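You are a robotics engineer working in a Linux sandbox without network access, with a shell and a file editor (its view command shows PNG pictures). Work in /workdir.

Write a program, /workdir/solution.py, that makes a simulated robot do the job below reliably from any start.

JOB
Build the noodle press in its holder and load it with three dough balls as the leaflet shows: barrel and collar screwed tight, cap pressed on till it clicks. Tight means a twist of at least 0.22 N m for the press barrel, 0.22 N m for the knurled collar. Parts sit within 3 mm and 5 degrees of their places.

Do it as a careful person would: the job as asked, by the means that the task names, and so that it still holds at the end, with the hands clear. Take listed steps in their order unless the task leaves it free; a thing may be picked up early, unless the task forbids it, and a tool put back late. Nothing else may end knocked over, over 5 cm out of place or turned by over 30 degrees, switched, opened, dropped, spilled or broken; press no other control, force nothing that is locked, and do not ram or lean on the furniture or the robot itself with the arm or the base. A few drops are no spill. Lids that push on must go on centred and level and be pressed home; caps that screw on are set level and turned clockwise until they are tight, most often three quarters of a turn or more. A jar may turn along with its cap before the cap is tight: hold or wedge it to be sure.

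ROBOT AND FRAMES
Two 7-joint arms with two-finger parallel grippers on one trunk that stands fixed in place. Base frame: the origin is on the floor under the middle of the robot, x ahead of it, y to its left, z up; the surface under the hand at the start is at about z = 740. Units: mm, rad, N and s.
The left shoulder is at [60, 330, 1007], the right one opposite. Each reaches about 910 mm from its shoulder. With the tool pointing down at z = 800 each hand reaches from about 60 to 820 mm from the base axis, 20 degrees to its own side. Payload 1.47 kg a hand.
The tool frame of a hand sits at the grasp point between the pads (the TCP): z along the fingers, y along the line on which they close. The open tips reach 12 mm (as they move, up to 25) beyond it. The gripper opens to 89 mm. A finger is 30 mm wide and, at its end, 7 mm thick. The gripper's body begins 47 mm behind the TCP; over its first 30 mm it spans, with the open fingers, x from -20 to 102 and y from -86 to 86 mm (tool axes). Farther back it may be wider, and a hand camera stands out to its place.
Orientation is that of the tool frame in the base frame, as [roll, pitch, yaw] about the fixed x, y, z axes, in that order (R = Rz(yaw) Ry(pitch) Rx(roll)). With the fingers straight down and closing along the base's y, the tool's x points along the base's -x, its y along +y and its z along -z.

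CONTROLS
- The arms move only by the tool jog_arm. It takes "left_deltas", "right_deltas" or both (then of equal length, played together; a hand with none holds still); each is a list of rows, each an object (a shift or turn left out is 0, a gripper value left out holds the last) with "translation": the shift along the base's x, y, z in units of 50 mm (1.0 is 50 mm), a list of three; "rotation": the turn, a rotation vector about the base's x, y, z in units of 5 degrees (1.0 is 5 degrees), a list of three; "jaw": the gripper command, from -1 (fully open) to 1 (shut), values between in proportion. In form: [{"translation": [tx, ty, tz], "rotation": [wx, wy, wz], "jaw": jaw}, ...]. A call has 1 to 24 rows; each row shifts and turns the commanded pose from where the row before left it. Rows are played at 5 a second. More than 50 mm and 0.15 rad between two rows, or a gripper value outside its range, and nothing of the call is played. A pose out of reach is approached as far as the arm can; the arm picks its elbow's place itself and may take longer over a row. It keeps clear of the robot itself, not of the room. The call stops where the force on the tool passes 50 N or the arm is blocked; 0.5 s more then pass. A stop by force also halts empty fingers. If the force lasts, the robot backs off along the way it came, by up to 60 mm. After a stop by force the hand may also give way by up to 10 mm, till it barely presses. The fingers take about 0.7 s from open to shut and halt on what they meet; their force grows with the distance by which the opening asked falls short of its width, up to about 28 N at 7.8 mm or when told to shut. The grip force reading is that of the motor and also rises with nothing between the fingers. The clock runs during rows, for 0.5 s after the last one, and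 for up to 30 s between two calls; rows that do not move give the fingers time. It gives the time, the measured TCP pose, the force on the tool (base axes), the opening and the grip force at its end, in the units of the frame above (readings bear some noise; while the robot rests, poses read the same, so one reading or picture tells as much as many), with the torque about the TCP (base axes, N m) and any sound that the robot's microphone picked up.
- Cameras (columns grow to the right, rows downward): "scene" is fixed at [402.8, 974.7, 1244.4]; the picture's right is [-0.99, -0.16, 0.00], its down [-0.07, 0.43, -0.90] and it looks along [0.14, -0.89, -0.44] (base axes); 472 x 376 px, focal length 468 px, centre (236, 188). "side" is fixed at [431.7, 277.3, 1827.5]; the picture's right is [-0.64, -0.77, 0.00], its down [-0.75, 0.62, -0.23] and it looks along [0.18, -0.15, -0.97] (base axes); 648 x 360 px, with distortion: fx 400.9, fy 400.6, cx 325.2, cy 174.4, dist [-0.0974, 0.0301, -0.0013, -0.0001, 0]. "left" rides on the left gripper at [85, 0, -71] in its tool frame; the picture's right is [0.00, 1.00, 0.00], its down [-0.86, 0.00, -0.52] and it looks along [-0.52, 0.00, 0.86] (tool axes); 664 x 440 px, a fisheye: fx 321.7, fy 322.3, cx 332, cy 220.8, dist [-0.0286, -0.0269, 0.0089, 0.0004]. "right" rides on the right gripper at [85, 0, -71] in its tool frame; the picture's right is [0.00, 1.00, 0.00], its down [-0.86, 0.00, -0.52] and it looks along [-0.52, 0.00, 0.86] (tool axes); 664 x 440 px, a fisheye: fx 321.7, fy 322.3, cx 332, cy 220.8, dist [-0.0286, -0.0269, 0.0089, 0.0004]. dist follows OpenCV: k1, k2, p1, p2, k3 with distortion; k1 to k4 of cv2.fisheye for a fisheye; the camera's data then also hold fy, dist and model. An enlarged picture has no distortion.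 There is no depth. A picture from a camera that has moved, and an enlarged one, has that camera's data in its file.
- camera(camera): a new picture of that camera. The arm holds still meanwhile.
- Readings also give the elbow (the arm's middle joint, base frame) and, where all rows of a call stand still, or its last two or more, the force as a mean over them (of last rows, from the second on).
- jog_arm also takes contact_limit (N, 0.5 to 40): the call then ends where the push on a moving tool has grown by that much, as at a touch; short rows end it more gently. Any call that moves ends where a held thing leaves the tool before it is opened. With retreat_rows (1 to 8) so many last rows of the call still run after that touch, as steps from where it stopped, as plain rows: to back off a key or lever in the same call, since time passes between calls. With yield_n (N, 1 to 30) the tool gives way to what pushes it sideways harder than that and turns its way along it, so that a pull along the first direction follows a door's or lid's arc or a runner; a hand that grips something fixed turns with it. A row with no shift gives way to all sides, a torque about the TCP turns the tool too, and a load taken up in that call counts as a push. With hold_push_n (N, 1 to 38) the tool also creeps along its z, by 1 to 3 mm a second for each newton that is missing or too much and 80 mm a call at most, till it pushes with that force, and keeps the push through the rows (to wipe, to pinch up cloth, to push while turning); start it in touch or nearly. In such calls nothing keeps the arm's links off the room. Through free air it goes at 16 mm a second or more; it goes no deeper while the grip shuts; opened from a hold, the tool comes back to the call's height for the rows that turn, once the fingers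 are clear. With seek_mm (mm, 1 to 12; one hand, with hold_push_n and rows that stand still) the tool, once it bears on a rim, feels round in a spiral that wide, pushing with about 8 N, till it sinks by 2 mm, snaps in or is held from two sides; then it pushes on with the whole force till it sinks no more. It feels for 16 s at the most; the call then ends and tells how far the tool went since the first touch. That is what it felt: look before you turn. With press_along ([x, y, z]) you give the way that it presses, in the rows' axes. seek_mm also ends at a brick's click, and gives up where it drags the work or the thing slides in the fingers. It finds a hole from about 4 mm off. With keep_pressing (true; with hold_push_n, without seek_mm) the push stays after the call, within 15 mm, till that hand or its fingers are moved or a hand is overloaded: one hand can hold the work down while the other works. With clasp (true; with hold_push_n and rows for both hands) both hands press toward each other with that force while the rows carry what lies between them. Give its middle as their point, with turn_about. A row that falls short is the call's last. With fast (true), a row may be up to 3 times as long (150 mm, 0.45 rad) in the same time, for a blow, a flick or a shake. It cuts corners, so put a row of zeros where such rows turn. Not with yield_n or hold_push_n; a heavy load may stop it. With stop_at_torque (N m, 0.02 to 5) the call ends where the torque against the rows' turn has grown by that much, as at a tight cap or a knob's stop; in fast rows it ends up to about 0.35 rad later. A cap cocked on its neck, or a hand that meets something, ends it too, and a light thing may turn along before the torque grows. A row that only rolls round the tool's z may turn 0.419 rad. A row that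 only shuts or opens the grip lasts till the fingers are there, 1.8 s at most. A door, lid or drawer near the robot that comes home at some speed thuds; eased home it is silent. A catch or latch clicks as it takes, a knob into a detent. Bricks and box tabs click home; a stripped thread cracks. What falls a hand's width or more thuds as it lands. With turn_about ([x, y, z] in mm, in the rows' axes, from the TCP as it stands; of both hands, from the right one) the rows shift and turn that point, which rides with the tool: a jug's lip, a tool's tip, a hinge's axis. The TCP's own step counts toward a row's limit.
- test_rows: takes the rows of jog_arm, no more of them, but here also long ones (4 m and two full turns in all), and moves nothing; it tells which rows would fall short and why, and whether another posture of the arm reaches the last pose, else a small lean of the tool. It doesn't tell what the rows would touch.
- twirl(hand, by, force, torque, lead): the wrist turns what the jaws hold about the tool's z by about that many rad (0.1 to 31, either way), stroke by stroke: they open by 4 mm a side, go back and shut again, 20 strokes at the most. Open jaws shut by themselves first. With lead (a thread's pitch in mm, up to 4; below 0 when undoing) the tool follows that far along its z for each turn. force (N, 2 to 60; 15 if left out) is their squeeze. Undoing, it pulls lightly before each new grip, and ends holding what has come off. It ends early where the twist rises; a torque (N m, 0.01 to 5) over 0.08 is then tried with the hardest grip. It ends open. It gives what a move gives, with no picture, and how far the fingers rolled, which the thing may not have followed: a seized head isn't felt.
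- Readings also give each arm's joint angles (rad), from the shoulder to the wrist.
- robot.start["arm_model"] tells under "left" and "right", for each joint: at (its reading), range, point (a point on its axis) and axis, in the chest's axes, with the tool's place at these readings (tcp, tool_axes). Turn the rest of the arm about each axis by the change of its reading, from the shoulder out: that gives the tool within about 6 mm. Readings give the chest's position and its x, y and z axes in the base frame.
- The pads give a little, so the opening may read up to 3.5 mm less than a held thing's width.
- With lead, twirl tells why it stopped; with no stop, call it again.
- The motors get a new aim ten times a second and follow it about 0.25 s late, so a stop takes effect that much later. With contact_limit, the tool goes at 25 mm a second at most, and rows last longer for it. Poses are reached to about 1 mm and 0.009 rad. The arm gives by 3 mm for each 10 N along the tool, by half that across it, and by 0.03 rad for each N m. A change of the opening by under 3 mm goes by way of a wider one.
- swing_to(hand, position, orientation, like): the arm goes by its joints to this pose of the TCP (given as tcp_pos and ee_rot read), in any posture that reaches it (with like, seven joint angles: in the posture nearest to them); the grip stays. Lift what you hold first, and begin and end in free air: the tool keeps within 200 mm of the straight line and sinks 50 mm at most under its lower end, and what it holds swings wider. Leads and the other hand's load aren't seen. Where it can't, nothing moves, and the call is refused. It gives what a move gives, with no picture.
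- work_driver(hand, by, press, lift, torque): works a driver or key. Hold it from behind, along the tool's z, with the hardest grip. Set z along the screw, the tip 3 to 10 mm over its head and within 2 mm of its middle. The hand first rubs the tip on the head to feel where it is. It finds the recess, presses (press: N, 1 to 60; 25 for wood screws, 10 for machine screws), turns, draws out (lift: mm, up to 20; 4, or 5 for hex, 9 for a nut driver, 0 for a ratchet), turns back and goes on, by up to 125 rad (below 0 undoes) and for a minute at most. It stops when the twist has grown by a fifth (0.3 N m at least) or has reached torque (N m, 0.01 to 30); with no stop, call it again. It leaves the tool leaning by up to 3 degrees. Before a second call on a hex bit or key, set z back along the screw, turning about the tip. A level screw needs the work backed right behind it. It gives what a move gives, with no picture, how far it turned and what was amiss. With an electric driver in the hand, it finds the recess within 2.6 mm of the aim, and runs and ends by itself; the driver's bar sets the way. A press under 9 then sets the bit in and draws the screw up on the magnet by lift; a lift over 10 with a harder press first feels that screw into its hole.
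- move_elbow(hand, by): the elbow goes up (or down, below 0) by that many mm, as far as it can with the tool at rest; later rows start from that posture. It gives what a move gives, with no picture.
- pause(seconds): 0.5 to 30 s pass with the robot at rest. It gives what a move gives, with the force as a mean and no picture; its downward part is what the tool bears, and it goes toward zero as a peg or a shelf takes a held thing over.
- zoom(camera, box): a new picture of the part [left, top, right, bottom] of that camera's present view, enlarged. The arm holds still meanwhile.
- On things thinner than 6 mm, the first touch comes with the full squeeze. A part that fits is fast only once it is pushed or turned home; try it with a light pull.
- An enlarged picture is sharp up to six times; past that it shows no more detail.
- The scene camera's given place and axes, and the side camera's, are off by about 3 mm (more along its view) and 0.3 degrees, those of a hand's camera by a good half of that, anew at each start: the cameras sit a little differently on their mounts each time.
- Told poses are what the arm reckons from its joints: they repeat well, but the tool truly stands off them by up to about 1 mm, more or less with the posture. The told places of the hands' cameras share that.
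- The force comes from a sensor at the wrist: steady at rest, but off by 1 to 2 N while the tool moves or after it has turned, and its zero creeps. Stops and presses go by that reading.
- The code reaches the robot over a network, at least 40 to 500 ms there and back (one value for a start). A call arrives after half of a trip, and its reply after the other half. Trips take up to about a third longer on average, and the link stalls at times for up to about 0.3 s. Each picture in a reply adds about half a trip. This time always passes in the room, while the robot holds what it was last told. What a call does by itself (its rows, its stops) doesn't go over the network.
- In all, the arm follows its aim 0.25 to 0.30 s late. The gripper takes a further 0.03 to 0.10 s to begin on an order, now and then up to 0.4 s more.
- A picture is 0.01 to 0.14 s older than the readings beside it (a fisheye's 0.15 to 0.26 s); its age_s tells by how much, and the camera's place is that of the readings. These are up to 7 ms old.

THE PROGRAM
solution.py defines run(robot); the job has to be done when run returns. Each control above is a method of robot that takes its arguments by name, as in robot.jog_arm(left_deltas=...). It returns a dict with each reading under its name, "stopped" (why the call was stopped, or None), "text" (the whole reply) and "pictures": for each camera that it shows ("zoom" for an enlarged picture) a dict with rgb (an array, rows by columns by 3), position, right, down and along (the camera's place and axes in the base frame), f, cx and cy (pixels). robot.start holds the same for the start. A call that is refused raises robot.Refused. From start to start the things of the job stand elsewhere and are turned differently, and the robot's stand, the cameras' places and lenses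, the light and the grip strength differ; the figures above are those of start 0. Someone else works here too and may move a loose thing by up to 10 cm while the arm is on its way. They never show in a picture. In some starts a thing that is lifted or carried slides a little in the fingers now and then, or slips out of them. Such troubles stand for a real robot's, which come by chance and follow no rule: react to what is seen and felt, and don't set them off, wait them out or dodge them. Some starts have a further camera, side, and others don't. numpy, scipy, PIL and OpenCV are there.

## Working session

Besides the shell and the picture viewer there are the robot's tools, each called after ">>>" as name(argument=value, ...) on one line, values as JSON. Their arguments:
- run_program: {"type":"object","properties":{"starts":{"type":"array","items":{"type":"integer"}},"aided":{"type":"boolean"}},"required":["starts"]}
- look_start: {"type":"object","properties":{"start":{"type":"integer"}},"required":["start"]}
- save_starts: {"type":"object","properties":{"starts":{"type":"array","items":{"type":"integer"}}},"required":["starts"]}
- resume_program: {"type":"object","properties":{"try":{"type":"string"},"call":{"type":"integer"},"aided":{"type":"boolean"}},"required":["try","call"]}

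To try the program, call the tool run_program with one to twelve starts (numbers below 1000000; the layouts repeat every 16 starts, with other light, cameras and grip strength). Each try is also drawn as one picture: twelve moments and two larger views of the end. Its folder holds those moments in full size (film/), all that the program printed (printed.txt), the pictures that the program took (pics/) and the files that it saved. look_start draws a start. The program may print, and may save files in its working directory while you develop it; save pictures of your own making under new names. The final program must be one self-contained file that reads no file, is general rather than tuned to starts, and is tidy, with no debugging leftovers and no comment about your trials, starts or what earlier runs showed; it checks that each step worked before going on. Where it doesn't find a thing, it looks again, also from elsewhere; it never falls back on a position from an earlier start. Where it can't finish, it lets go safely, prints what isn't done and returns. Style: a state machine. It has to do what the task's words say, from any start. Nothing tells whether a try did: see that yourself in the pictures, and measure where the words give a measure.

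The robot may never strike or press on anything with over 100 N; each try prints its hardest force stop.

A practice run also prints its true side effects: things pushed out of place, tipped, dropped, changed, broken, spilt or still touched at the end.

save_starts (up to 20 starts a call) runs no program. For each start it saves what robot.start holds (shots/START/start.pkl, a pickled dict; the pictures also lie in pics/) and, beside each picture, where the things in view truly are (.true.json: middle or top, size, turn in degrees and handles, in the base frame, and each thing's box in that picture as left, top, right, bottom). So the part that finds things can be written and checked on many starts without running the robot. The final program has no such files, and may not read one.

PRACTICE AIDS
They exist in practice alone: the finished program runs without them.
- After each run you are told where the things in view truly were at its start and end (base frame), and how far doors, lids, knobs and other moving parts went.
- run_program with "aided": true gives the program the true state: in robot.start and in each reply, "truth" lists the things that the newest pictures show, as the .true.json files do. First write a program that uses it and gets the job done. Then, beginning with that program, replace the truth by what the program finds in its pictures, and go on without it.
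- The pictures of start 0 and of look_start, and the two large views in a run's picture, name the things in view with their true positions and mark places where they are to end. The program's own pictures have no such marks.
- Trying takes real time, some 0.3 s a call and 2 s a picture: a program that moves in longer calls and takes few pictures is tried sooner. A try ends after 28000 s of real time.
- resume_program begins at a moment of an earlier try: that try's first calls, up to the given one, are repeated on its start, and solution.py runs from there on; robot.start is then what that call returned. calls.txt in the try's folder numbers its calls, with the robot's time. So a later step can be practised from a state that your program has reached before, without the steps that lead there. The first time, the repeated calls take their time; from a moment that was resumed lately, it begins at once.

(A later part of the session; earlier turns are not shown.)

```bash
cd /workdir/dev; wc -l p*.py; cat build.sh; cat resume.sh; cat show.sh; cat dbg.py
```

```text
  278 p1_geometry.py
  243 p2_vision.py
  206 p3_arm.py
  150 p4_scene.py
  408 p5_plan.py
  491 p6_job.py
 1776 total
#!/bin/sh
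cd /workdir/dev; cat p[0-9]_*.py "$@" > ../solution.py; python3 -m py_compile ../solution.py; rm -rf ../__pycache__
#!/bin/sh
# resume.sh RUN CALL
cd /workdir/dev; ./build.sh dbg.py $3; python3 -c "print('_RESUME=',repr(open('/workdir/runs/$1/s$2.pkl','rb').read()))" >> ../solution.py
#!/bin/sh
sed -n "/${2:-choose}/,\$p" /workdir/runs/$1/out.txt | grep -v '\] \(choose\|release\|check\|pick\|carry\)\| refine \| weight \| load \[' | sed 's/^ *//;s/jog_arm //;s/contact_limit/cl/;s/true tilt/tt/;s/fit_//;s/ cpu=[0-9]*//;s/  */ /g' | sed "s/'by': -*6.283185307179586, //;s/'force': 25, 'torque': 0.35, 'lead': 3.0//" | sed 's/; the commanded pose.*//;s/ tool went since the first touch//;s/it sank and bears again.*/sank/' | cut -c1-${3:-170}


# ---- dev only
import pickle, time, traceback, os
np.set_printoptions(precision=1,suppress=True,linewidth=200,floatmode='fixed')
_out=open('out.txt','w'); _ims=[]; _J=[None]; _depth=[0]; _calls=[0]
def P(*a): print(*a,file=_out,flush=True)
_NAME={id(v):k for k,v in list(globals().items()) if isinstance(v,Shape)}
_TN={'RING':'six-sided die ring','DIE':'seven-hole die','SEAL':'rubber seal','YOKE':'dark handle yoke','BALL':'stiff dough ball','PEG':'plunger peg','BAR':'pale plunger bar','BARREL':'press barrel','COLLAR':'knurled collar','CAP':'plunger cap'}
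_truth=[[]]
def _overlay(view,body,others,text,size=300):
    uv=view.project(body.pose.outward(visible_edges(view,body,others)[0])); im=np.ascontiguousarray(view.rgb)
    if len(uv)>3: c=(uv.min(0)+uv.max(0))/2; h=(uv.max(0)-uv.min(0)).max()/2*1.3+4
    else: c=view.size/2; h=view.size[0]/2
    k=size/(2*h); o=c-h
    im=cv2.warpAffine(im,np.array([[k,0,-k*o[0]],[0,k,-k*o[1]]]),(size,size))
    for u in uv[::2]: cv2.circle(im,tuple(np.round((u-o)*k*16).astype(int).tolist()),10,(0,255,255),-1,cv2.LINE_AA,4)
    cv2.putText(im,text,(3,13),0,0.42,(0,0,0),3); cv2.putText(im,text,(3,13),0,0.42,(255,255,0),1)
    return im
def _flat(x):
    if isinstance(x,Pose): return ('Pose',x.p,x.R)
    if isinstance(x,Body): return ('Body',_NAME[id(x.shape)],x.pose.p,x.pose.R)
    return [_flat(y) for y in x] if isinstance(x,(list,tuple)) else x
def _wrap(name):
    f=globals()[name]
    def g(view,shape,*a,**k):
        _depth[0]+=1
        try: s=f(view,shape,*a,**k)
        finally: _depth[0]-=1
        if not _depth[0]:
            b=Body(shape,s.pose); n=_NAME[id(shape)]
            ts=[t for t in _truth[0] if t['name']==_TN.get(n)]; tt=''
            if ts:
                t=min(ts,key=lambda t:norm(t['centre']-b.middle)); tt=f"err {b.middle-t['centre']} true tilt {t['tilt']} yaw {t['yaw']}"
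            P(f'     #{len(_ims)} {name} {n} {b.middle} tilt {s.pose.tilt:.1f} yaw {s.pose.yaw:.1f} e {s.edges:.2f} c {s.colour:.2f}',tt)
            pickle.dump((name,n,cv2.imencode('.jpg',view.rgb,[1,97,cv2.IMWRITE_JPEG_SAMPLING_FACTOR,cv2.IMWRITE_JPEG_SAMPLING_FACTOR_444])[1],cv2.imencode('.png',view.uncovered)[1],_flat([view.pose,view.focal,view.centre,view.fisheye,view.wood]),_flat(a),k,_flat(s.pose),ts),open('f%03d.pkl'%len(_ims),'wb'))
            _ims.append(1); cv2.imwrite('f%03d.jpg'%(len(_ims)-1),_overlay(view,b,a[2] if len(a)>2 else (),f'{len(_ims)-1} {name} {n} {s.edges:.2f}')[...,::-1])
        return s
    globals()[name]=g
_fp=fit_peg
def fit_peg_(view,shape,seat,_,others): return _fp(view,seat,others)
for _n in ('fit_loose','fit_level','fit_freely','refine','fit_peg_'): _wrap(_n)
def fit_peg(view,seat,others): return fit_peg_(view,PEG,seat,0,others)
class _Robot:
    def __init__(s,r): s.r=r; s.start=r.start; s.Refused=r.Refused; s.t=0
    def __getattr__(s,n):
        def f(**k):
            _calls[0]+=1; r=getattr(s.r,n)(**k)
            if n in('camera','zoom'): _truth[0]=r.get('truth') or []
            if 't' in r and n not in('camera','zoom','test_rows'):
                s.t=r['t']; h=k.get('hand') or ('left' if 'left_deltas' in k else 'right')
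                o={a:b for a,b in k.items() if 'deltas' not in a and a not in('hand','press_along')}
                ex=[l[:170] for l in r['text'].split('\n') if not l.startswith(('left_','right_','chest','t:')) and 'allow a turn' not in l and 'stops so far' not in l]
                ex=['touch' if 'changed by as much' in l else l for l in ex]
                if ex or set(o)-{'contact_limit'}: P('    ',_calls[0],n,o,r[h+'_tcp_pos'],'F',r[h+'_contact_force'],'w',r[h+'_opening'],*ex)
            return r
        return f
def _state(name):
    f=getattr(Job,name)
    def g(self):
        P(f'[{_calls[0]} t={self.robot.t:.0f} cpu={time.process_time():.0f}] {name} {self.part.name}')
        if name=='choose' or name=='recover':
            pickle.dump(dict(bodies={k:(_NAME[id(b.shape)],b.pose.p,b.pose.R) for k,b in self.bodies.items()},bare=np.packbits(self.planner.bare>.5),built=self.built,part=PARTS.index(self.part),arm=self.arm.name,arms=[(a.wood,a.lens_error) for a in self.arms],state=name),open(f's{_calls[0]}.pkl','wb'))
        try: return f(self)
        except Trouble as e: P('  TROUBLE',e); raise
        finally:
            p=self.plan
            if name=='approach' and p and p.arm: P(f'     plan {p.arm.name} cost {p.cost:.1f} grasp {p.grasp.cost:.1f} lean {180-p.grasp.tool.tilt:.0f} twist {p.arm.twist(p.arm.stance_of(p.pick.tool)):.0f} open {p.pick.opening}','aside' if p.aside else '')
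            if name=='pick': P('     weight',self.arm.read('contact_force'))
            if name=='calibrate': P('     lens',[a.lens_error for a in self.arms])
            if name=='carry' and self.load: P('     load',self.load.pose.p,'w',self.arm.opening,'twist %.0f'%self.arm.twist(self.arm.stance))
    setattr(Job,name,g)
_states=list(Job.__dict__); _states=[n for n in _states[_states.index('start'):] if not n.startswith('_')]
for _n in _states: _state(_n)
def run(robot):
    r=_Robot(robot)
    if robot.start.get('t',1)>0: r.start=robot.pause(seconds=0.5)
    j=Job(r)
    if robot.start.get('t',1)>0:
        s=pickle.loads(_RESUME)
        j.bodies={k:Body(globals()[n],Pose(p,R)) for k,(n,p,R) in s['bodies'].items()}; j.ground[1]=2e-5; j.ground[0]=2e-5*np.unpackbits(s['bare'])[:j.ground[0].size].reshape(j.ground[0].shape)
        j.built=s['built']; j.surveyed=True; j.part=PARTS[s['part']]; j.arm=j.arms[s['arm']=='right']
        for a,(w,e) in zip(j.arms,s['arms']): a.wood,a.lens_error=w,e
        j.start=getattr(j,s['state'])
    try: j.run()
    except Exception: P(traceback.format_exc()); print(traceback.format_exc()[-600:])
```

```bash
cd /workdir/dev; cat p1_geometry.py p2_vision.py
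```

```text
"""Builds the noodle press in its holder and loads it, as the leaflet shows.

Every part is known by its shape. The hand cameras find it on the table, in the fingers and on the
press by fitting that shape to their pictures. A state machine takes the parts through the steps.
Lengths are in mm and angles in degrees unless a name says otherwise.
"""
import itertools
import math
from collections import Counter
from contextlib import suppress
from dataclasses import dataclass, replace
from functools import cached_property, lru_cache

import cv2
import numpy as np
from scipy.spatial.transform import Rotation

TABLE = 740.0
X, Y, Z = np.eye(3)


# ---------------------------------------------------------------------------------------- geometry

def norm(v):
    return np.linalg.norm(v, axis=-1)


def unit(v):
    return v / (norm(v)[..., None] + 1e-12)


def turn(vector):
    """The rotation matrix of a rotation vector."""
    return Rotation.from_rotvec(vector, degrees=True).as_matrix()


def turn_of(matrix):
    return Rotation.from_matrix(matrix).as_rotvec(degrees=True)


def angle_between(a, b):
    return math.degrees(math.atan2(norm(np.cross(a, b)), np.dot(a, b)))


def swing(a, b):
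    """The rotation vector of the smallest turn that takes direction a to direction b."""
    return unit(np.cross(a, b)) * angle_between(a, b)


def heading(v):
    return math.degrees(math.atan2(v[1], v[0]))


def wrap(angle, period=360.0):
    return (angle + period / 2) % period - period / 2


def spread(half, step):
    """Evenly spaced values from -half to half, zero among them."""
    return step * np.arange(-int(half / step), int(half / step) + 1)


def lattice(xs, ys, zs=(0.0,)):
    return np.stack(np.meshgrid(xs, ys, zs, indexing='ij'), -1).reshape(-1, 3).astype(float)


class Pose:
    """A position p and an orientation R."""

    def __init__(self, p=(0.0, 0.0, 0.0), R=np.eye(3)):
        self.p, self.R = np.array(p, float), np.array(R, float)

    def __mul__(self, other):
        return Pose(self.p + self.R @ other.p, self.R @ other.R)

    def inverse(self):
        return Pose(-self.R.T @ self.p, self.R.T)

    def outward(self, points):
        return np.asarray(points) @ self.R.T + self.p

    def inward(self, points):
        return (points - self.p) @ self.R

    def shifted(self, by):
        return Pose(self.p + by, self.R)

    def turned(self, vector, about):
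        rotation = turn(vector)
        return Pose(about + rotation @ (self.p - about), rotation @ self.R)

    @property
    def axis(self):
        return self.R[:, 2]

    @property
    def tilt(self):
        return angle_between(self.axis, Z)

    @property
    def yaw(self):
        return heading(self.R[:, 0])


# ------------------------------------------------------------------------------------------ shapes
# An outline is a radius, or the (x, half width) corners of one quarter of a symmetric figure.

def hexagon(across_flats):
    return (0, across_flats / math.sqrt(3)), (across_flats / 2, across_flats / math.sqrt(12))


def rectangle(length, width):
    return (0, width / 2), (length / 2, width / 2)


def handles(width):
    """A cross piece: that wide in the middle, easing into a handle on either side."""
    t = np.linspace(0, 1, 9)
    return (0, width / 2), *zip(10 + 69 * t, width / 2 + (15.8 - width / 2) * t * t * (3 - 2 * t)), (156.4, 15.8)


def shrunk(outline, by):
    if np.isscalar(outline):
        return outline - by
    return tuple((min(x, outline[-1][0] - by), w - by) for x, w in outline)


def corner_distance(a, b):
    return np.hypot(np.maximum(a, 0), np.maximum(b, 0)) + np.minimum(np.maximum(a, b), 0)


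def outline_distance(outline, x, y):
    if np.isscalar(outline):
        return np.hypot(x, y) - outline
    xs, widths = zip(*outline)
    return corner_distance(np.abs(x) - xs[-1], np.abs(y) - np.interp(np.abs(x), xs, widths))


def trace(outline, centre, step, least=12):
    """Points along a level outline, and its tangents there."""
    if np.isscalar(outline):
        angles = np.linspace(0, 2 * np.pi, max(least, int(2 * np.pi * outline / step)), endpoint=False)
        out = np.stack([np.cos(angles), np.sin(angles), 0 * angles], -1)
        return centre + outline * out, np.cross(Z, out)
    half = np.array([(-x, w, 0) for x, w in outline[:0:-1]] + [(x, w, 0) for x, w in outline], float)
    corners = np.concatenate([half, -half, half[:1]])
    sides = np.diff(corners, axis=0)
    ends = np.cumsum(norm(sides))
    along = np.arange(step / 2, ends[-1], step)
    side = np.searchsorted(ends, along)
    tangents = unit(sides)[side]
    return centre + corners[side + 1] - tangents * (ends[side] - along)[:, None], tangents


class Slab:
    """An upright prism of one colour, perhaps with a hole through it and with rounded edges."""

    def __init__(self, colour, low, high, outline, hole=None, rounding=0.0, at=(0.0, 0.0)):
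        self.colour, self.low, self.high, self.outline = colour, low, high, outline
        self.hole, self.rounding, self.at = hole, rounding, np.array([*at, 0.0])
        self.core = shrunk(outline, rounding)

    def distance(self, points):
        x, y, z = np.moveaxis(points - self.at, -1, 0)
        above = np.maximum(z - self.high, self.low - z) + self.rounding
        distance = corner_distance(outline_distance(self.core, x, y), above) - self.rounding
        return corner_distance(distance, -outline_distance(self.hole, x, y)) if self.hole else distance

    def skin(self, step):
        """Points all over the outside."""
        heights = np.linspace(self.low, self.high, math.ceil((self.high - self.low) / step) + 1)
        points = [trace(self.outline, self.at + z * Z, step)[0] for z in heights]
        if self.hole:
            points += [trace(shrunk(self.hole, -2), self.at + z * Z, step)[0] for z in heights[[0, -1]]]
        reach = np.abs(points[0] - self.at).max(0)
        faces = self.at + lattice(spread(reach[0], step), spread(reach[1], step), heights[[0, -1]])
        points.append(faces[self.distance(faces * (1, 1, 0) + heights.mean() * Z) < 0])
        points = np.concatenate(points)
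        slope = np.stack([self.distance(points + 0.1 * a) - self.distance(points - 0.1 * a) for a in (X, Y, Z)], -1)
        return points - unit(slope) * self.distance(points)[:, None]

    def contours(self, step):
        """Lines as (points, tangents, radius): the eye sees an edge that far to either side of them."""
        low, high = self.low + self.rounding, self.high - self.rounding
        lines = [(*trace(self.core, self.at + z * Z, step, 28), self.rounding) for z in (low, high)]
        if np.isscalar(self.outline) and high - low > 6:
            axis = self.at + np.arange(low + 1.5, high - 1, step)[:, None] * Z
            lines.append((axis, np.tile(Z, (len(axis), 1)), self.outline))
        return lines


class Knob(Slab):
    """A slab that is rounded only at its top."""

    def distance(self, points):
        x, y, z = np.moveaxis(points, -1, 0)
        foot = corner_distance(outline_distance(self.outline, x, y), np.abs(z - self.low - 3) - 3)
        return np.minimum(super().distance(points), foot)

    def contours(self, step):
        return [(*trace(self.outline, self.low * Z, step), 0.0), *super().contours(step)[1:]]


class Shape:
    """A solid made of slabs. Marks are further level edges on it, each (outline, z) or (outline, z, x, y)."""

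    def __init__(self, slabs, marks=(), period=0):
        self.slabs, self.marks = slabs, marks
        self.period = period                # the turn after which it looks the same; 0 if it is round
        self.height = max(slab.high for slab in slabs)
        self.middle = self.height / 2 * Z
        self.hull = np.concatenate([slab.skin(12.0) for slab in slabs])
        self.radius = norm(self.hull - self.middle).max()
        self.bounds = self.hull.min(0) - 6, self.hull.max(0) + 6

    def distance(self, points, beyond=0.0):
        """Signed distances, exact for the points that are nearer than `beyond`."""
        result = np.maximum(self.bounds[0] - points, points - self.bounds[1]).max(-1)
        near = result <= beyond
        if near.any():
            result[near] = np.min([slab.distance(points[near]) for slab in self.slabs], axis=0)
        return result

    @cached_property
    def patches(self):
        """Points of the surface, and the colour of each."""
        skins = [slab.skin(np.clip(self.radius / 7, 3, 9)) for slab in self.slabs]
        return np.concatenate(skins), np.repeat([slab.colour for slab in self.slabs], [len(s) for s in skins])

    @cached_property
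    def contours(self):
        step = np.clip(self.radius / 14, 1.5, 4)
        lines = [line for slab in self.slabs for line in slab.contours(step)]
        lines += [(points, tangents, -radius) for points, tangents, radius in lines if radius]
        for outline, z, *at in self.marks:
            lines.append((*trace(outline, np.array([*(at or (0, 0)), z], float), step), 0.0))
        return (np.concatenate([line[0] for line in lines]), np.concatenate([line[1] for line in lines]),
                np.concatenate([np.full(len(line[0]), float(line[2])) for line in lines]))


@dataclass
class Body:
    shape: Shape
    pose: Pose

    def distance(self, points, beyond=0.0):
        return self.shape.distance(self.pose.inward(points), beyond)

    @property
    def middle(self):
        return self.pose.outward(self.shape.middle)

    @property
    def hull(self):
        return self.pose.outward(self.shape.hull)


HOLDER = Shape([Slab('brown', 0, 14, rectangle(150, 100), rounding=0.8),
                Slab('grey', 14, 25.2, hexagon(67.6), hexagon(59))],
               [(hexagon(61), 25.2), (hexagon(57), 22)] + [(3.8, 16.2, x, y) for x in (-60, 60) for y in (-35, 35)],
               180)
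RING = Shape([Slab('brass', 0, 20, hexagon(56), 16.4), Slab('brass', 20, 28, 24, 16.4), Slab('brass', 28, 35, 24, 20.5)],
             [(21, 35), (20, 34), (20, 28), (16.4, 28), (16.4, 0)], 60)
DIE = Shape([Slab('grey', 0, 14, 19.5, rounding=1.2)],
            [(19.5, 12.8), (18.5, 14), (2.5, 14)] + [(2.5, 14, x, y) for x, y, _ in trace(11, 0, 99, 6)[0]], 60)
SEAL = Shape([Slab('red', 0, 5, 28.5, 24.6)], [(24.2, 1.3), (24.4, 4.6)])
BARREL = Shape([Slab('brass', 0, 16, 28, 24), Slab('maroon', 16, 92, 28, 19), Slab('brass', 92, 127, 23.6, 19.3)],
               [(20.2, 127), (18.3, 125)])
YOKE = Shape([Slab('maroon', 0, 18, handles(73.2), 24.2, 6)], [(24.2, 16.5), (24.2, 0)], 180)
COLLAR = Shape([Slab('brass', 0, 14, 29.1, 24.5)], [(25.2, 14), (24.2, 13), (24.2, 1)])
BALL = Shape([Slab('white', 0, 27.7, 13.85, rounding=13.84)])
PEG = Shape([Slab('white', 0, 75, 18), Slab('pale', 75, 105, 6, rounding=1.5)], [(4.5, 105)])
BAR = Shape([Slab('pale', 0, 16, handles(53.2), 6.6, 7)], [(6.5, 15)], 180)
CAP = Shape([Knob('green', 0, 21, 13, rounding=3)], [(7.2, 0), (6.2, 1)])
ONE_WAY_UP = (RING, BARREL, PEG, CAP)
LEAFLET = Shape([Slab('white', -6, 0, rectangle(420, 282), at=(0, 141))], period=360)


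# ------------------------------------------------------------------------------------------ vision

# Ranges of log(red / green), log(blue / green) and log(brightness), all relative to the table top.
COLOURS = {
    'table': ((-0.02, 0.02), (-0.04, 0.05), (-1.0, 0.6)),
    'brown': ((0.08, 0.26), (-0.16, 0.04), (-1.3, 0.2)),
    'brass': ((-0.08, 0.28), (-1.00, -0.20), (-1.5, 0.8)),
    'grey': ((-0.18, -0.05), (0.13, 0.34), (-0.9, 1.0)),
    'white': ((-0.16, -0.035), (0.09, 0.30), (-0.7, 1.0)),
    'red': ((0.35, 1.40), (-0.08, 0.16), (-1.6, 0.2)),
    'maroon': ((0.08, 0.28), (0.03, 0.22), (-1.5, -0.1)),
    'pale': ((0.05, 0.11), (-0.11, -0.02), (-0.6, 0.6)),
    'green': ((-1.00, -0.30), (-0.20, 0.10), (-1.5, 0.2)),
}

CELL = 2.5
GROUND = lattice(np.arange(200, 1000, CELL), spread(700, CELL), [TABLE]).reshape(int(800 / CELL), -1, 3)


def sample(image, uv, outside=cv2.BORDER_REPLICATE):
    """The values of an image at pixel positions."""
    flat = uv.reshape(-1, 2).astype(np.float32)
    padded = np.resize(flat, (math.ceil(len(flat) / 1024), 1024, 2))
    values = cv2.remap(image, padded, None, cv2.INTER_LINEAR, borderMode=outside)
    return values.reshape(-1, *image.shape[2:])[:len(flat)].reshape(*uv.shape[:-1], *image.shape[2:])


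def blur(image, sigma):
    return cv2.GaussianBlur(image, (0, 0), max(sigma, 0.5))


def colour_features(rgb):
    red, green, blue = np.moveaxis(np.log(rgb + np.float32(8)), -1, 0)
    return np.stack([red - green, blue - green, (red + green + blue) / 3], -1)


class View:
    """A picture with its camera. `wood` is the colour that the table has in this camera."""

    def __init__(self, picture, wood=None):
        self.rgb = picture['rgb']
        self.size = np.array(self.rgb.shape[1::-1])
        axes = Rotation.from_matrix(np.transpose([picture['right'], picture['down'], picture['along']]))
        self.pose = Pose(picture['position'], axes.as_matrix())
        self.focal = np.array([picture['f'], picture.get('fy', picture['f'])])
        self.centre = np.array([picture['cx'], picture['cy']]) - 0.5
        self.fisheye = picture['dist'] if picture.get('model') == 'fisheye' else None
        self.wood = wood
        self.uncovered = np.ones(self.rgb.shape[:2], np.uint8)
        self.likeness, self.levels = {}, {}

    def project(self, points):
        local = self.pose.inward(points)
        if self.fisheye is None:
            scale = 1 / np.maximum(local[..., 2], 1e-3)
        else:
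            off_axis = norm(local[..., :2]) + 1e-9
            angle = np.arctan2(off_axis, local[..., 2])
            scale = angle * np.polyval([*self.fisheye[::-1], 1], np.minimum(angle, 1.3) ** 2) / off_axis
        return self.centre + self.focal * local[..., :2] * scale[..., None]

    def shows(self, points):
        uv = self.project(points)
        ahead = unit(self.pose.inward(points))[..., 2] > 0.5
        return ahead & ((uv > 2) & (uv < self.size - 3)).all(-1) & (sample(self.uncovered, uv) > 0)

    def cover(self, corners):
        """Leaves out the part of the picture that a convex thing with these corners takes up."""
        if len(corners):
            cv2.fillConvexPoly(self.uncovered, cv2.convexHull(self.project(corners).astype(np.int32)), 0)

    def scale(self, point):
        """Pixels per mm near a point."""
        across = unit(np.cross(point - self.pose.p, self.pose.R.T[:2]))
        return norm(self.project(point + across) - self.project(point)).mean()

    def table_colour(self):
        ground = lattice(np.arange(300, 750, 10), self.pose.p[1] * 0.5 + spread(300, 10), [TABLE])
        return np.median(sample(self.features, self.project(ground[self.shows(ground)])), axis=0)

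    @cached_property
    def features(self):
        return colour_features(blur(self.rgb.astype(np.float32), 0.8))

    def like(self, colour):
        """For each pixel, from 0 to 1, how much it looks like that colour."""
        if colour not in self.likeness:
            low, high = np.transpose(COLOURS[colour]) + self.wood
            excess = np.maximum(0, np.maximum(low - self.features, self.features - high)) / (0.02, 0.03, 0.25)
            self.likeness[colour] = np.exp(-(excess ** 2).sum(-1)).astype(np.float32) * self.uncovered
        return self.likeness[colour]

    def from_above(self, colour, height):
        """A map over GROUND of how much a level plane at that height looks like that colour."""
        height = round(height / 4) * 4
        if height not in self.levels:
            plane = GROUND + (height - TABLE) * Z
            self.levels[height] = np.where(self.shows(plane)[..., None], self.project(plane), -9).astype(np.float32)
        return sample(self.like(colour), self.levels[height], cv2.BORDER_CONSTANT)

    def edge_field(self, sigma):
        """Contrast at each pixel as (cos, sin) of twice its direction, then its strength; all squared."""
        features = blur(self.features, sigma) * np.float32((2.0, 1.5, 1.0)) * np.float32(math.hypot(sigma, 1.2))
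        du, dv = (cv2.Sobel(features, cv2.CV_32F, *order, scale=2.5 / 8) for order in ((1, 0), (0, 1)))
        return np.stack([du * du - dv * dv, 2 * du * dv, du * du + dv * dv], -1).sum(2)

    def unhidden(self, points, bodies):
        """Which of the points are in the picture with nothing in front of them."""
        steps = np.concatenate([np.arange(0.0, 24, 1.5), np.arange(24, 260, 4.0)])
        seen = self.shows(points)
        for body in bodies:
            rays = self.pose.p - points[seen]
            passing = norm(np.cross(body.middle - points[seen], unit(rays))) < body.shape.radius + 5
            which, rays = np.flatnonzero(seen)[passing], rays[passing]
            lengths = np.minimum(steps, norm(rays)[:, None] - 30)
            way = points[which, None] + unit(rays)[:, None] * lengths[..., None]
            seen[which] = body.distance(way).min(1, initial=1.0) > -0.35
        return seen


def visible_edges(view, body, others):
    """The edges that a body would show in a view, as points and tangents in the body's own frame."""
    points, tangents, radii = body.shape.contours
    sight = body.pose.inward(view.pose.p) - points
    sight -= tangents * (sight * tangents).sum(-1)[:, None]
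    lean = np.clip(radii / norm(sight), -0.9, 0.9)[:, None]
    side = np.cross(tangents, unit(sight)) * np.sqrt(1 - lean ** 2) + unit(sight) * lean
    points = points + radii[:, None] * side
    keep = (radii == 0) | (body.shape.distance(points) > -0.08)
    keep[keep] = view.unhidden(body.pose.outward(points[keep]), [body, *others])
    return points[keep], tangents[keep]


def edge_normals(view, pose, points, tangents):
    uv = view.project(pose.outward(points))
    along = unit(view.project(pose.outward(points + 0.1 * tangents)) - uv)
    return uv, along[:, ::-1] * (1, -1)


def doubled(normals):
    return np.stack([normals[:, 0] ** 2 - normals[:, 1] ** 2, 2 * normals[:, 0] * normals[:, 1]], -1)


def visible_patches(view, body, others, most=160):
    points, colours = body.shape.patches
    chosen = np.random.default_rng(0).permutation(len(points))[:2 * most]
    points, colours = body.pose.outward(points[chosen]), colours[chosen]
    seen = body.distance(points + 2 * unit(points - view.pose.p)) < -0.5
    seen[seen] = view.unhidden(points[seen], [body, *others])
    return points[seen], colours[seen]


def colour_match(view, points, colours):
    """The share of surface points that have their colour; `points` may hold many placings of them."""
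    uv = view.project(points)
    found = [sample(view.like(c), uv[..., colours == c, :], cv2.BORDER_CONSTANT).sum(-1) for c in set(colours)]
    return sum(found) / max(len(colours), 1)


def match(view, shape, poses, shifts, others=()):
    """Tries each pose with each shift. Gives (score, pose) for the best shift of each, the best first."""
    scale = view.scale(poses[0].outward(shape.middle))
    field = view.edge_field(0.5 * scale)
    field = blur(field[..., :2] / (field[..., 2:] + 0.2 ** 2), 0.7 * scale)
    results = []
    for pose in poses:
        points, tangents = visible_edges(view, Body(shape, pose), others)
        patches, colours = visible_patches(view, Body(shape, pose), others)
        if len(points) < 12:
            continue
        some = slice(None, None, math.ceil(len(points) / 160))
        normals = edge_normals(view, pose, points[some], tangents[some])[1]
        uv = view.project(pose.outward(points[some]) + shifts[:, None])
        scores = (sample(field, uv, cv2.BORDER_CONSTANT) * doubled(normals)).sum(-1).mean(-1)
        scores += 0.5 * colour_match(view, patches + shifts[:, None], colours)
        results.append((scores.max(), pose.shifted(shifts[scores.argmax()])))
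    return sorted(results, key=lambda result: -result[0])


def edge_peaks(field, uv, normals, scale, reach):
    """Looks across each edge. Gives offsets in mm, and weights that are above zero where an edge lies."""
    step = max(0.5, 0.12 * scale)
    offsets = spread(reach * scale + 2 * step, step)
    across = uv[:, None] + offsets[:, None] * normals[:, None]
    along = (normals[:, ::-1] * (1, -1))[:, None] * max(1.0, 0.5 * scale)
    values = sum(sample(field, across + k * along) for k in (-1, 0, 1)) / 3
    strength = np.sqrt(np.maximum((values[..., :2] * doubled(normals)[:, None]).sum(-1), 0))
    before, here, after = strength[:, :-2], strength[:, 1:-1], strength[:, 2:]
    peak = (here > before) & (here >= after) & (here > 0.04) & (here ** 2 > 0.7 * values[:, 1:-1, 2])
    between = np.where(peak, (after - before) / (2 * (2 * here - before - after) + 1e-9), 0)
    return (offsets[1:-1] + between * step) / scale, peak * here ** 2 / (here ** 2 + 0.12 ** 2)


@dataclass
class Sighting:
    pose: Pose
    edges: float            # the share of the shape's edges that were seen where they belong
    colour: float           # the share of its surface that had the right colour
    count: int = 0          # of the edge points looked for

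    @property
    def score(self):
        return self.edges + 0.3 * self.colour

    @property
    def evidence(self):
        return self.count * (self.edges - 0.5)


def refine(view, shape, pose, slack, others=(), frame=np.eye(3), reach=3.0):
    """Draws a pose onto the edges in a view.

    `slack` is how far it may shift along and turn about the axes of `frame` without good evidence.
    """
    scale = view.scale(pose.outward(shape.middle))
    field = view.edge_field(0.15 * scale)
    fine = max(0.3, 0.7 / scale)
    stiffness = np.diag(1 / np.array(slack, float) ** 2)
    moved = np.zeros(6)
    for widest in (reach * 0.6, reach * 0.3, fine, None):
        points, tangents = visible_edges(view, Body(shape, pose), others)
        if len(points) < 12:
            return Sighting(pose, 0.0, 0.0)
        uv, normals = edge_normals(view, pose, points, tangents)
        offsets, weights = edge_peaks(field, uv, normals, scale, reach)
        if widest is None:
            break
        points, middle = pose.outward(points), pose.outward(shape.middle)
        motions = [*frame.T, *(np.radians(np.cross(axis, points - middle)) for axis in frame.T)]
        slopes = np.stack([((view.project(points + 0.1 * m) - uv) * normals).sum(-1) for m in motions], -1)
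        slopes /= 0.1 * scale
        change = np.zeros(6)
        for width in np.geomspace(max(widest, fine), max(widest / 2, fine), 6):
            pull = weights * np.exp(-0.5 * ((offsets - (slopes @ change)[:, None]) / width) ** 2)
            pull /= (pull.sum(1, keepdims=True) + 0.1) * 8 * width ** 2
            change = np.linalg.solve((slopes.T * pull.sum(1)) @ slopes + stiffness,
                                     slopes.T @ (pull * offsets).sum(1) - stiffness @ moved)
        moved += change
        pose = pose.turned(frame @ change[3:], middle).shifted(frame @ change[:3])
    edges = (np.minimum(2 * weights, 1) * np.exp(-0.5 * (offsets / (1.3 * fine)) ** 2)).max(1).mean()
    return Sighting(pose, edges, colour_match(view, *visible_patches(view, Body(shape, pose), others)), len(uv))
```

```bash
cd /workdir/dev; cat p3_arm.py p4_scene.py
```

```text
# -------------------------------------------------------------------------------------------- arms
# A stance is a tool pose as (x, y, z, lean about x, lean about y, yaw). Its yaw counts whole turns too,
# so that the straight way between two stances keeps the wrist within its range.

OPEN = 88.8
DOWN = np.diag([-1.0, 1.0, -1.0])
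WRIST_BEHIND, WRIST_ASIDE, ARM_SHORTEST, ARM_LONGEST = 247.0, 76.0, 220.0, 641.0


class Trouble(Exception):
    """A step did not go as planned."""


def tip(opening):
    """How far the finger tips reach beyond the TCP."""
    return math.sqrt(55 ** 2 - (opening / 2 - 8.9) ** 2) - 30


@lru_cache(maxsize=None)
def hand_boxes(opening):
    """The hand as boxes in the tool frame, each (lowest corner, highest corner). Its camera sees the first eight."""
    inner, end = opening / 2, tip(opening)
    links = min(86, inner + 52)
    boxes = [((-15, inner, end - 14), (15, inner + 8, end)), ((-15, inner, end - 44), (15, inner + 13, end - 14)),
             ((-15, inner, -47), (15, inner + 30, end - 44))]
    boxes += [((x0, -y1, z0), (x1, -y0, z1)) for (x0, y0, z0), (x1, y1, z1) in boxes]
    boxes += [((-18, -links, -90), (18, links, -47)), ((-26, -52, -77), (26, 52, -47)),
              ((-38, -54, -150), (38, 54, -58)), ((-58, -28, -122), (-33, 28, -80)),
              ((70, -15, -104), (111, 15, -63)), ((30, -15, -128), (85, 15, -85))]
    return np.array(boxes, float)


@lru_cache(maxsize=None)
def hand_corners(opening):
    return np.array([lattice(*box.T) for box in hand_boxes(opening)])


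def pose_at(stance):
    return Pose(stance[:3], turn([*stance[3:5], 0]) @ turn(stance[5] * Z) @ DOWN)


def steps_along(stances, length, angle):
    """Stances along a path, without its first, no farther apart than that length and that angle."""
    steps = []
    for a, b in itertools.pairwise(stances):
        change = b - a
        count = math.ceil(max(norm(change[:3]) / length, (norm(change[3:5]) + abs(change[5])) / angle, 1))
        steps.extend(np.linspace(a, b, count + 1)[1:])
    return steps


class Arm:
    """One arm with its gripper and its camera."""

    def __init__(self, robot, name):
        self.robot, self.name, self.reading = robot, name, robot.start
        self.side = 1 if name == 'left' else -1
        self.shoulder = robot.start['chest position'] + np.array([60, 330 * self.side, 0])
        self.lens = View(robot.camera(camera=name)['pictures'][name])
        self.lens.pose = self.pose.inverse() * self.lens.pose
        self.lens_error = np.zeros(3)       # where the camera truly sits, from its told place, in the tool frame
        self.wood = None
        self.heard = ''
        self.wary = False                   # whether it has lately run into something

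    def call(self, control, **arguments):
        self.reading = getattr(self.robot, control)(**arguments)
        self.heard += ''.join(line for line in self.reading['text'].splitlines() if line.startswith('heard'))
        return self.reading

    def read(self, what):
        return np.array(self.reading[f'{self.name}_{what}'], float)

    @property
    def pose(self):
        return Pose(self.read('tcp_pos'), Rotation.from_euler('xyz', self.read('ee_rot')).as_matrix())

    @property
    def opening(self):
        return float(self.read('opening'))

    @property
    def hindrance(self):
        return self.reading['stopped'] or 'it leant on something' * ('leant on' in self.reading['text'])

    @property
    def stance(self):
        return self.stance_of(self.pose, 180 + math.degrees(self.read('joint angles')[6]))

    def bearing(self, pose):
        return heading(pose.p - WRIST_BEHIND * pose.axis - self.shoulder)

    def stance_of(self, pose, twist=170.0):
        """The stance of a pose, with the wrist as near to that twist as may be."""
        lean = swing(-Z, pose.axis)
        near = self.bearing(pose) + self.side * twist
        return np.array([*pose.p, *lean[:2], near + wrap(heading(turn(-lean) @ pose.R @ -X) - near)])

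    def stance_near(self, pose):
        return self.stance_of(pose, self.twist(self.stance))

    def twist(self, stance):
        """How far the wrist is turned from having its camera face the shoulder."""
        return self.side * (stance[5] - self.bearing(pose_at(stance)))

    def upright(self, point, twist=30.0):
        """The stance with the fingers straight down at a point."""
        return np.array([*point, 0, 0, heading(point - self.shoulder) + self.side * twist])

    def wrist(self, pose):
        """Where the forearm ends."""
        behind = pose.p - WRIST_BEHIND * pose.axis
        inward = (self.shoulder - behind) * (1, 1, 0)
        return behind + WRIST_ASIDE * unit(np.cross(np.cross(pose.axis, inward), pose.axis))

    def bones(self, pose):
        """A line from the hand to the shoulder that no part of the wrist or forearm is over 50 mm from."""
        behind, wrist = pose.p - WRIST_BEHIND * pose.axis, self.wrist(pose)
        outer = self.side * unit(np.cross(Z, wrist - self.shoulder))
        return [pose.p - 160 * pose.axis, behind, behind - 35 * outer, wrist - 35 * outer, wrist + 60 * outer, self.shoulder]

    def reaches(self, pose):
        return ARM_SHORTEST < norm(self.wrist(pose) - self.shoulder) < ARM_LONGEST

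    def eased(self, pose):
        """The pose, with the wrist leaning toward the shoulder as far as it takes to reach it."""
        outward = unit(np.cross(pose.p - self.shoulder, Z))
        return next(filter(self.reaches, (pose.turned(lean * outward, pose.p) for lean in range(45))), pose)

    def rows(self, stances, length, angle):
        poses = [self.pose, *map(pose_at, steps_along([self.stance, *stances], length, angle))]
        return [{'translation': list((b.p - a.p) / 50), 'rotation': list(turn_of(b.R @ a.R.T) / 5)}
                for a, b in itertools.pairwise(poses)]

    def jog(self, rows, **options):
        """Plays rows; tells whether all of them were played with nothing in the way."""
        for first in range(0, len(rows), 24):
            self.call('jog_arm', **{f'{self.name}_deltas': rows[first:first + 24]}, **options)
            if self.hindrance:
                return False
        return True

    def travel(self, stances):
        """Goes through free air; slowly, and halting at a touch, if it is wary."""
        if not (self.jog(self.rows(stances, 8, 4), contact_limit=10) if self.wary else self.jog(self.rows(stances, 30, 8))):
            self.wary |= 'left the tool' not in self.hindrance
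            raise Trouble(f'the {self.name} arm stopped on its way: {self.hindrance}')
        missed = self.pose.inverse() * pose_at(stances[-1])
        if norm(missed.p) > 6 or norm(turn_of(missed.R)) > 3:
            raise Trouble(f'the {self.name} arm fell short of its aim')

    def creep(self, goal, limit=6.0, step=5.0):
        """Goes slowly to a pose nearby and halts at a touch; tells whether it got there."""
        free = self.jog(self.rows([self.stance_near(goal)], step, 3), contact_limit=limit)
        if 'out of reach' in self.reading['text'] and norm(self.pose.p - goal.p) > 3:
            raise Trouble(f'the {self.name} arm fell short of its aim')
        return free

    def settle(self, goal):
        """Goes exactly to a pose nearby; tells whether the way was free."""
        for _ in range(4):
            missed = self.pose.inverse() * goal
            if norm(missed.p * (1, 1, 0.5)) < 0.4 and norm(turn_of(missed.R)) < 0.3:
                break
            if not self.creep(goal):
                return False
        return True

    def withdraw(self, goal):
        """Goes slowly out from among things."""
        if not self.creep(self.eased(goal), 12):
            raise Trouble(f'the {self.name} arm stopped as it drew back: {self.hindrance}')

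    def open_to(self, opening):
        self.jog([{'jaw': 1 - 2 * min(opening, OPEN) / OPEN}, {}])

    def twirl(self, most, **options):
        """Turns what the hand holds clockwise by up to that many turns, or back if below 0; gives the turns made."""
        turns = 0.0
        for _ in range(math.ceil(abs(most))):
            reply = self.call('twirl', hand=self.name, by=math.copysign(math.tau, most), **options)
            turns += reply['fingers rolled'] / math.tau
            if self.hindrance:
                break
        return turns

    def view_of(self, picture):
        view = View(picture, self.wood)
        view.pose = view.pose.shifted(self.pose.R @ self.lens_error)
        for corners in hand_corners(round(self.opening))[:8]:
            view.cover(self.pose.outward(corners))
        return view

    def look(self):
        return self.view_of(self.robot.camera(camera=self.name)['pictures'][self.name])

    def zoom(self, points, margin):
        """An enlarged view of the points with a margin round them."""
        local = self.pose.inward(points)
        uv = self.lens.project(local)
        margin *= self.lens.scale(local.mean(0))
        low = np.clip(uv.min(0) - margin, 0, self.lens.size - 40)
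        high = np.clip(uv.max(0) + margin, low + 40, self.lens.size)
        return self.view_of(self.robot.zoom(camera=self.name, box=[int(v) for v in (*low, *high)])['pictures']['zoom'])


# ---------------------------------------------------------------------------------- finding things

def resting(shape, orientation, at=(0.0, 0.0)):
    """The pose of a shape that lies on the table with its middle over a point."""
    middle = orientation @ shape.middle
    return Pose((at[0] - middle[0], at[1] - middle[1], TABLE - (shape.hull @ orientation[2]).min()), orientation)


def upright_ways(shape):
    return [turn(yaw * Z) for yaw in range(0, shape.period or 1, 10 if shape.radius < 60 else 5)]


def fallen_ways(shape):
    """The ways to lie on its side, and the ways to stand on its head."""
    lying = [turn(yaw * Z) @ turn(90 * Y) for yaw in range(0, 360, 10)]
    return [lying, [way @ DOWN for way in upright_ways(shape)]] if shape in ONE_WAY_UP else []


def upended(shape):
    return Pose(shape.height * Z, DOWN)


def clashes(shape, pose, others):
    """Whether a shape would be where something else is."""
    inside = pose.outward((shape.hull - shape.middle) * 0.8 + shape.middle)
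    return any((other.distance(inside) < 0).mean() > 0.15 for other in others)


def colour_map(view, shape, pose):
    """For each place on the table, how well the colours there suit the shape."""
    side = spread(shape.radius + 15, CELL)
    score, area = 0, 0
    for slab in shape.slabs:
        height = pose.outward((slab.low + slab.high) / 2 * Z)[2]
        window = pose.inward(lattice(side, side, [height]).reshape(len(side), -1, 3))
        inside, around = slab.distance(window) < 0, np.abs(shape.distance(window, 15) - 10) < 5
        kernel = inside - 0.7 * around * inside.sum() / around.sum()
        score += cv2.filter2D(view.from_above(slab.colour, height), -1, kernel, borderType=cv2.BORDER_CONSTANT)
        area += inside.sum()
    return score / area


def yawed(shape, pose, by):
    """A pose and its neighbours, turned about the vertical by up to that angle."""
    if not shape.period and abs(pose.axis[2]) > 0.9:
        return [pose]
    return [pose.turned(yaw * Z, pose.outward(shape.middle)) for yaw in spread(by, 150 / shape.radius)]


def candidates(view, shape, ways, others, count=7):
    """Where a wide view may show a shape on the table, as (score, pose), the likeliest first."""
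    maps = np.array([colour_map(view, shape, resting(shape, way)) for way in ways])
    best = maps.max(0)
    found = []
    while count and best.max() > 0.15:
        cell = np.unravel_index(best.argmax(), best.shape)
        best[norm(GROUND - GROUND[cell]) < min(shape.radius, 25)] = 0
        pose = resting(shape, ways[maps[:, cell[0], cell[1]].argmax()], GROUND[cell])
        hull = pose.outward(shape.hull)
        if view.shows(hull).mean() > 0.7 and view.unhidden(hull[::5] + 15 * Z, others).mean() > 0.5:
            count -= 1
            found += match(view, shape, yawed(shape, pose, 4), lattice(spread(8, 1.6), spread(8, 1.6)), others)[:1]
    return sorted(found, key=lambda result: -result[0])


def convincing(view, shape, sighting):
    """Whether enough of a shape was seen. The plainer it is, the better it has to fit."""
    whole = len(visible_edges(view, Body(shape, sighting.pose), [])[0])
    needed = 0.75 if shape is BALL else 0.6 if shape.radius < 45 else 0.5
    return sighting.edges > needed and sighting.colour > 0.35 and sighting.count > 0.45 * whole


def levelled(orientation):
    """The nearest orientation in which a part stands or lies on a level surface."""
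    axis = orientation[:, 2]
    return turn(swing(axis, axis * (Z if abs(axis[2]) > 0.7 else X + Y))) @ orientation


def fit_freely(view, shape, poses, shifts, others):
    """The best fit near any of the poses, with position and tilt left free."""
    slack = (9, 9, 9, 9, 9, 9 if shape.period else 0.01)
    if shape is BALL:
        poses, slack = poses[:1], (9, 9, 9, 0.01, 0.01, 0.01)
    fits = [refine(view, shape, pose, slack, others, pose.R) for _, pose in match(view, shape, poses, shifts, others)[:3]]
    return max(fits, key=lambda sighting: sighting.score, default=Sighting(poses[0], 0.0, 0.0))


def fit_level(view, shape, pose, leeway, others, rise=0.01):
    """The best fit near a pose whose tilt is known, and whose height is known to within `rise`."""
    around = lattice(spread(leeway, 1), spread(leeway, 1))
    poses = yawed(shape, pose, 6 if shape.radius > 25 else 30)
    for _, pose in match(view, shape, poses, around, others)[:1]:
        return refine(view, shape, pose, (9, 9, rise, 0.01, 0.01, 9 if len(poses) > 1 else 0.01), others)
    return Sighting(pose, 0.0, 0.0)


def fit_loose(view, shape, guess, leeway, others):
    """Fits a part near a guess. It lies flat on the table unless the view shows it to rest on something."""
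    middle = guess.outward(shape.middle)
    rise = (view.pose.p - middle) / (view.pose.p - middle)[2]
    orientation = levelled(guess.R)
    raised = middle[2] - resting(shape, orientation).outward(shape.middle)[2]
    flat = fit_level(view, shape, resting(shape, orientation, middle - raised * rise), leeway, others)
    if shape is CAP:
        flat = max(flat, fit_level(view, shape, flat.pose * upended(shape), 2, others), key=lambda fit: fit.evidence)
    poses = [flat.pose, *yawed(shape, guess, 30 * (shape is DIE))]
    if clashes(shape, flat.pose, others):
        flat.edges = 0
    if flat.edges < 0.7:
        poses += [guess.turned(turn(yaw * Z) @ X * 12, middle) for yaw in range(0, 360, 45)]
    around = lattice(spread(4, 1), spread(4, 1))
    free = fit_freely(view, shape, poses, np.concatenate([around, around + 9 * rise]), others)
    hull = free.pose.outward(shape.hull)
    borne = -4 < hull[:, 2].min() - TABLE < 20 or any(abs(other.distance(hull, 9).min()) < 6 for other in others)
    propped = borne and hull[:, 2].max() > flat.pose.outward(shape.hull)[:, 2].max() + 5
    return free if propped and free.edges > flat.edges + 0.1 else flat


def leaning(seat, aside):
    """The pose of the peg when its top stands that far aside. It pivots inside the barrel."""
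    return seat.turned(swing(Z, aside * (1, 1, 0) + 90 * Z), seat.outward(15 * Z))


def leanings(seat):
    return [seat] + [leaning(seat, turn(yaw * Z) @ X * 4.7) for yaw in range(0, 360, 45)]


def fit_peg(view, seat, others):
    """The best fit of the peg as it stands on the dough."""
    best = max((fit_level(view, PEG, pose, 2, others) for pose in leanings(seat)), key=lambda fit: fit.edges)
    return replace(best, pose=leaning(seat, best.pose.outward(PEG.height * Z) - seat.p))


def ball_outline(view, barrel, height):
    """The share of its outline that a ball shows at a height in the barrel. All but the lowest lie against the wall."""
    around = lattice(spread(6, 0.5), spread(6, 0.5))
    around = around[(norm(around) < 5.8) & (norm(around) >= 3.5 * (height > BALL.height))]
    for _, pose in match(view, BALL, [barrel.pose.shifted(height * Z)], around, [barrel]):
        return refine(view, BALL, pose, (0.1, 0.1, 1, 0.01, 0.01, 0.01), reach=1.5).edges
    return 0.0


def fit_leaflet(views, holder):
    """The leaflet's front, which leans back somewhere behind the holder: the fit that most views agree with."""
    poses = [Pose(holder.p + 230 * X, turn((yaw - 90) * Z) @ turn(70 * X)) for yaw in spread(8, 2)]
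    shifts = lattice(spread(75, 3), spread(200, 5))
    fits = [pose for view in views for score, pose in match(view, LEAFLET, poses, shifts)[:1] if score > 0.6]
    return min(fits, key=lambda pose: sum(norm(pose.p - other.p) for other in fits), default=None)
```

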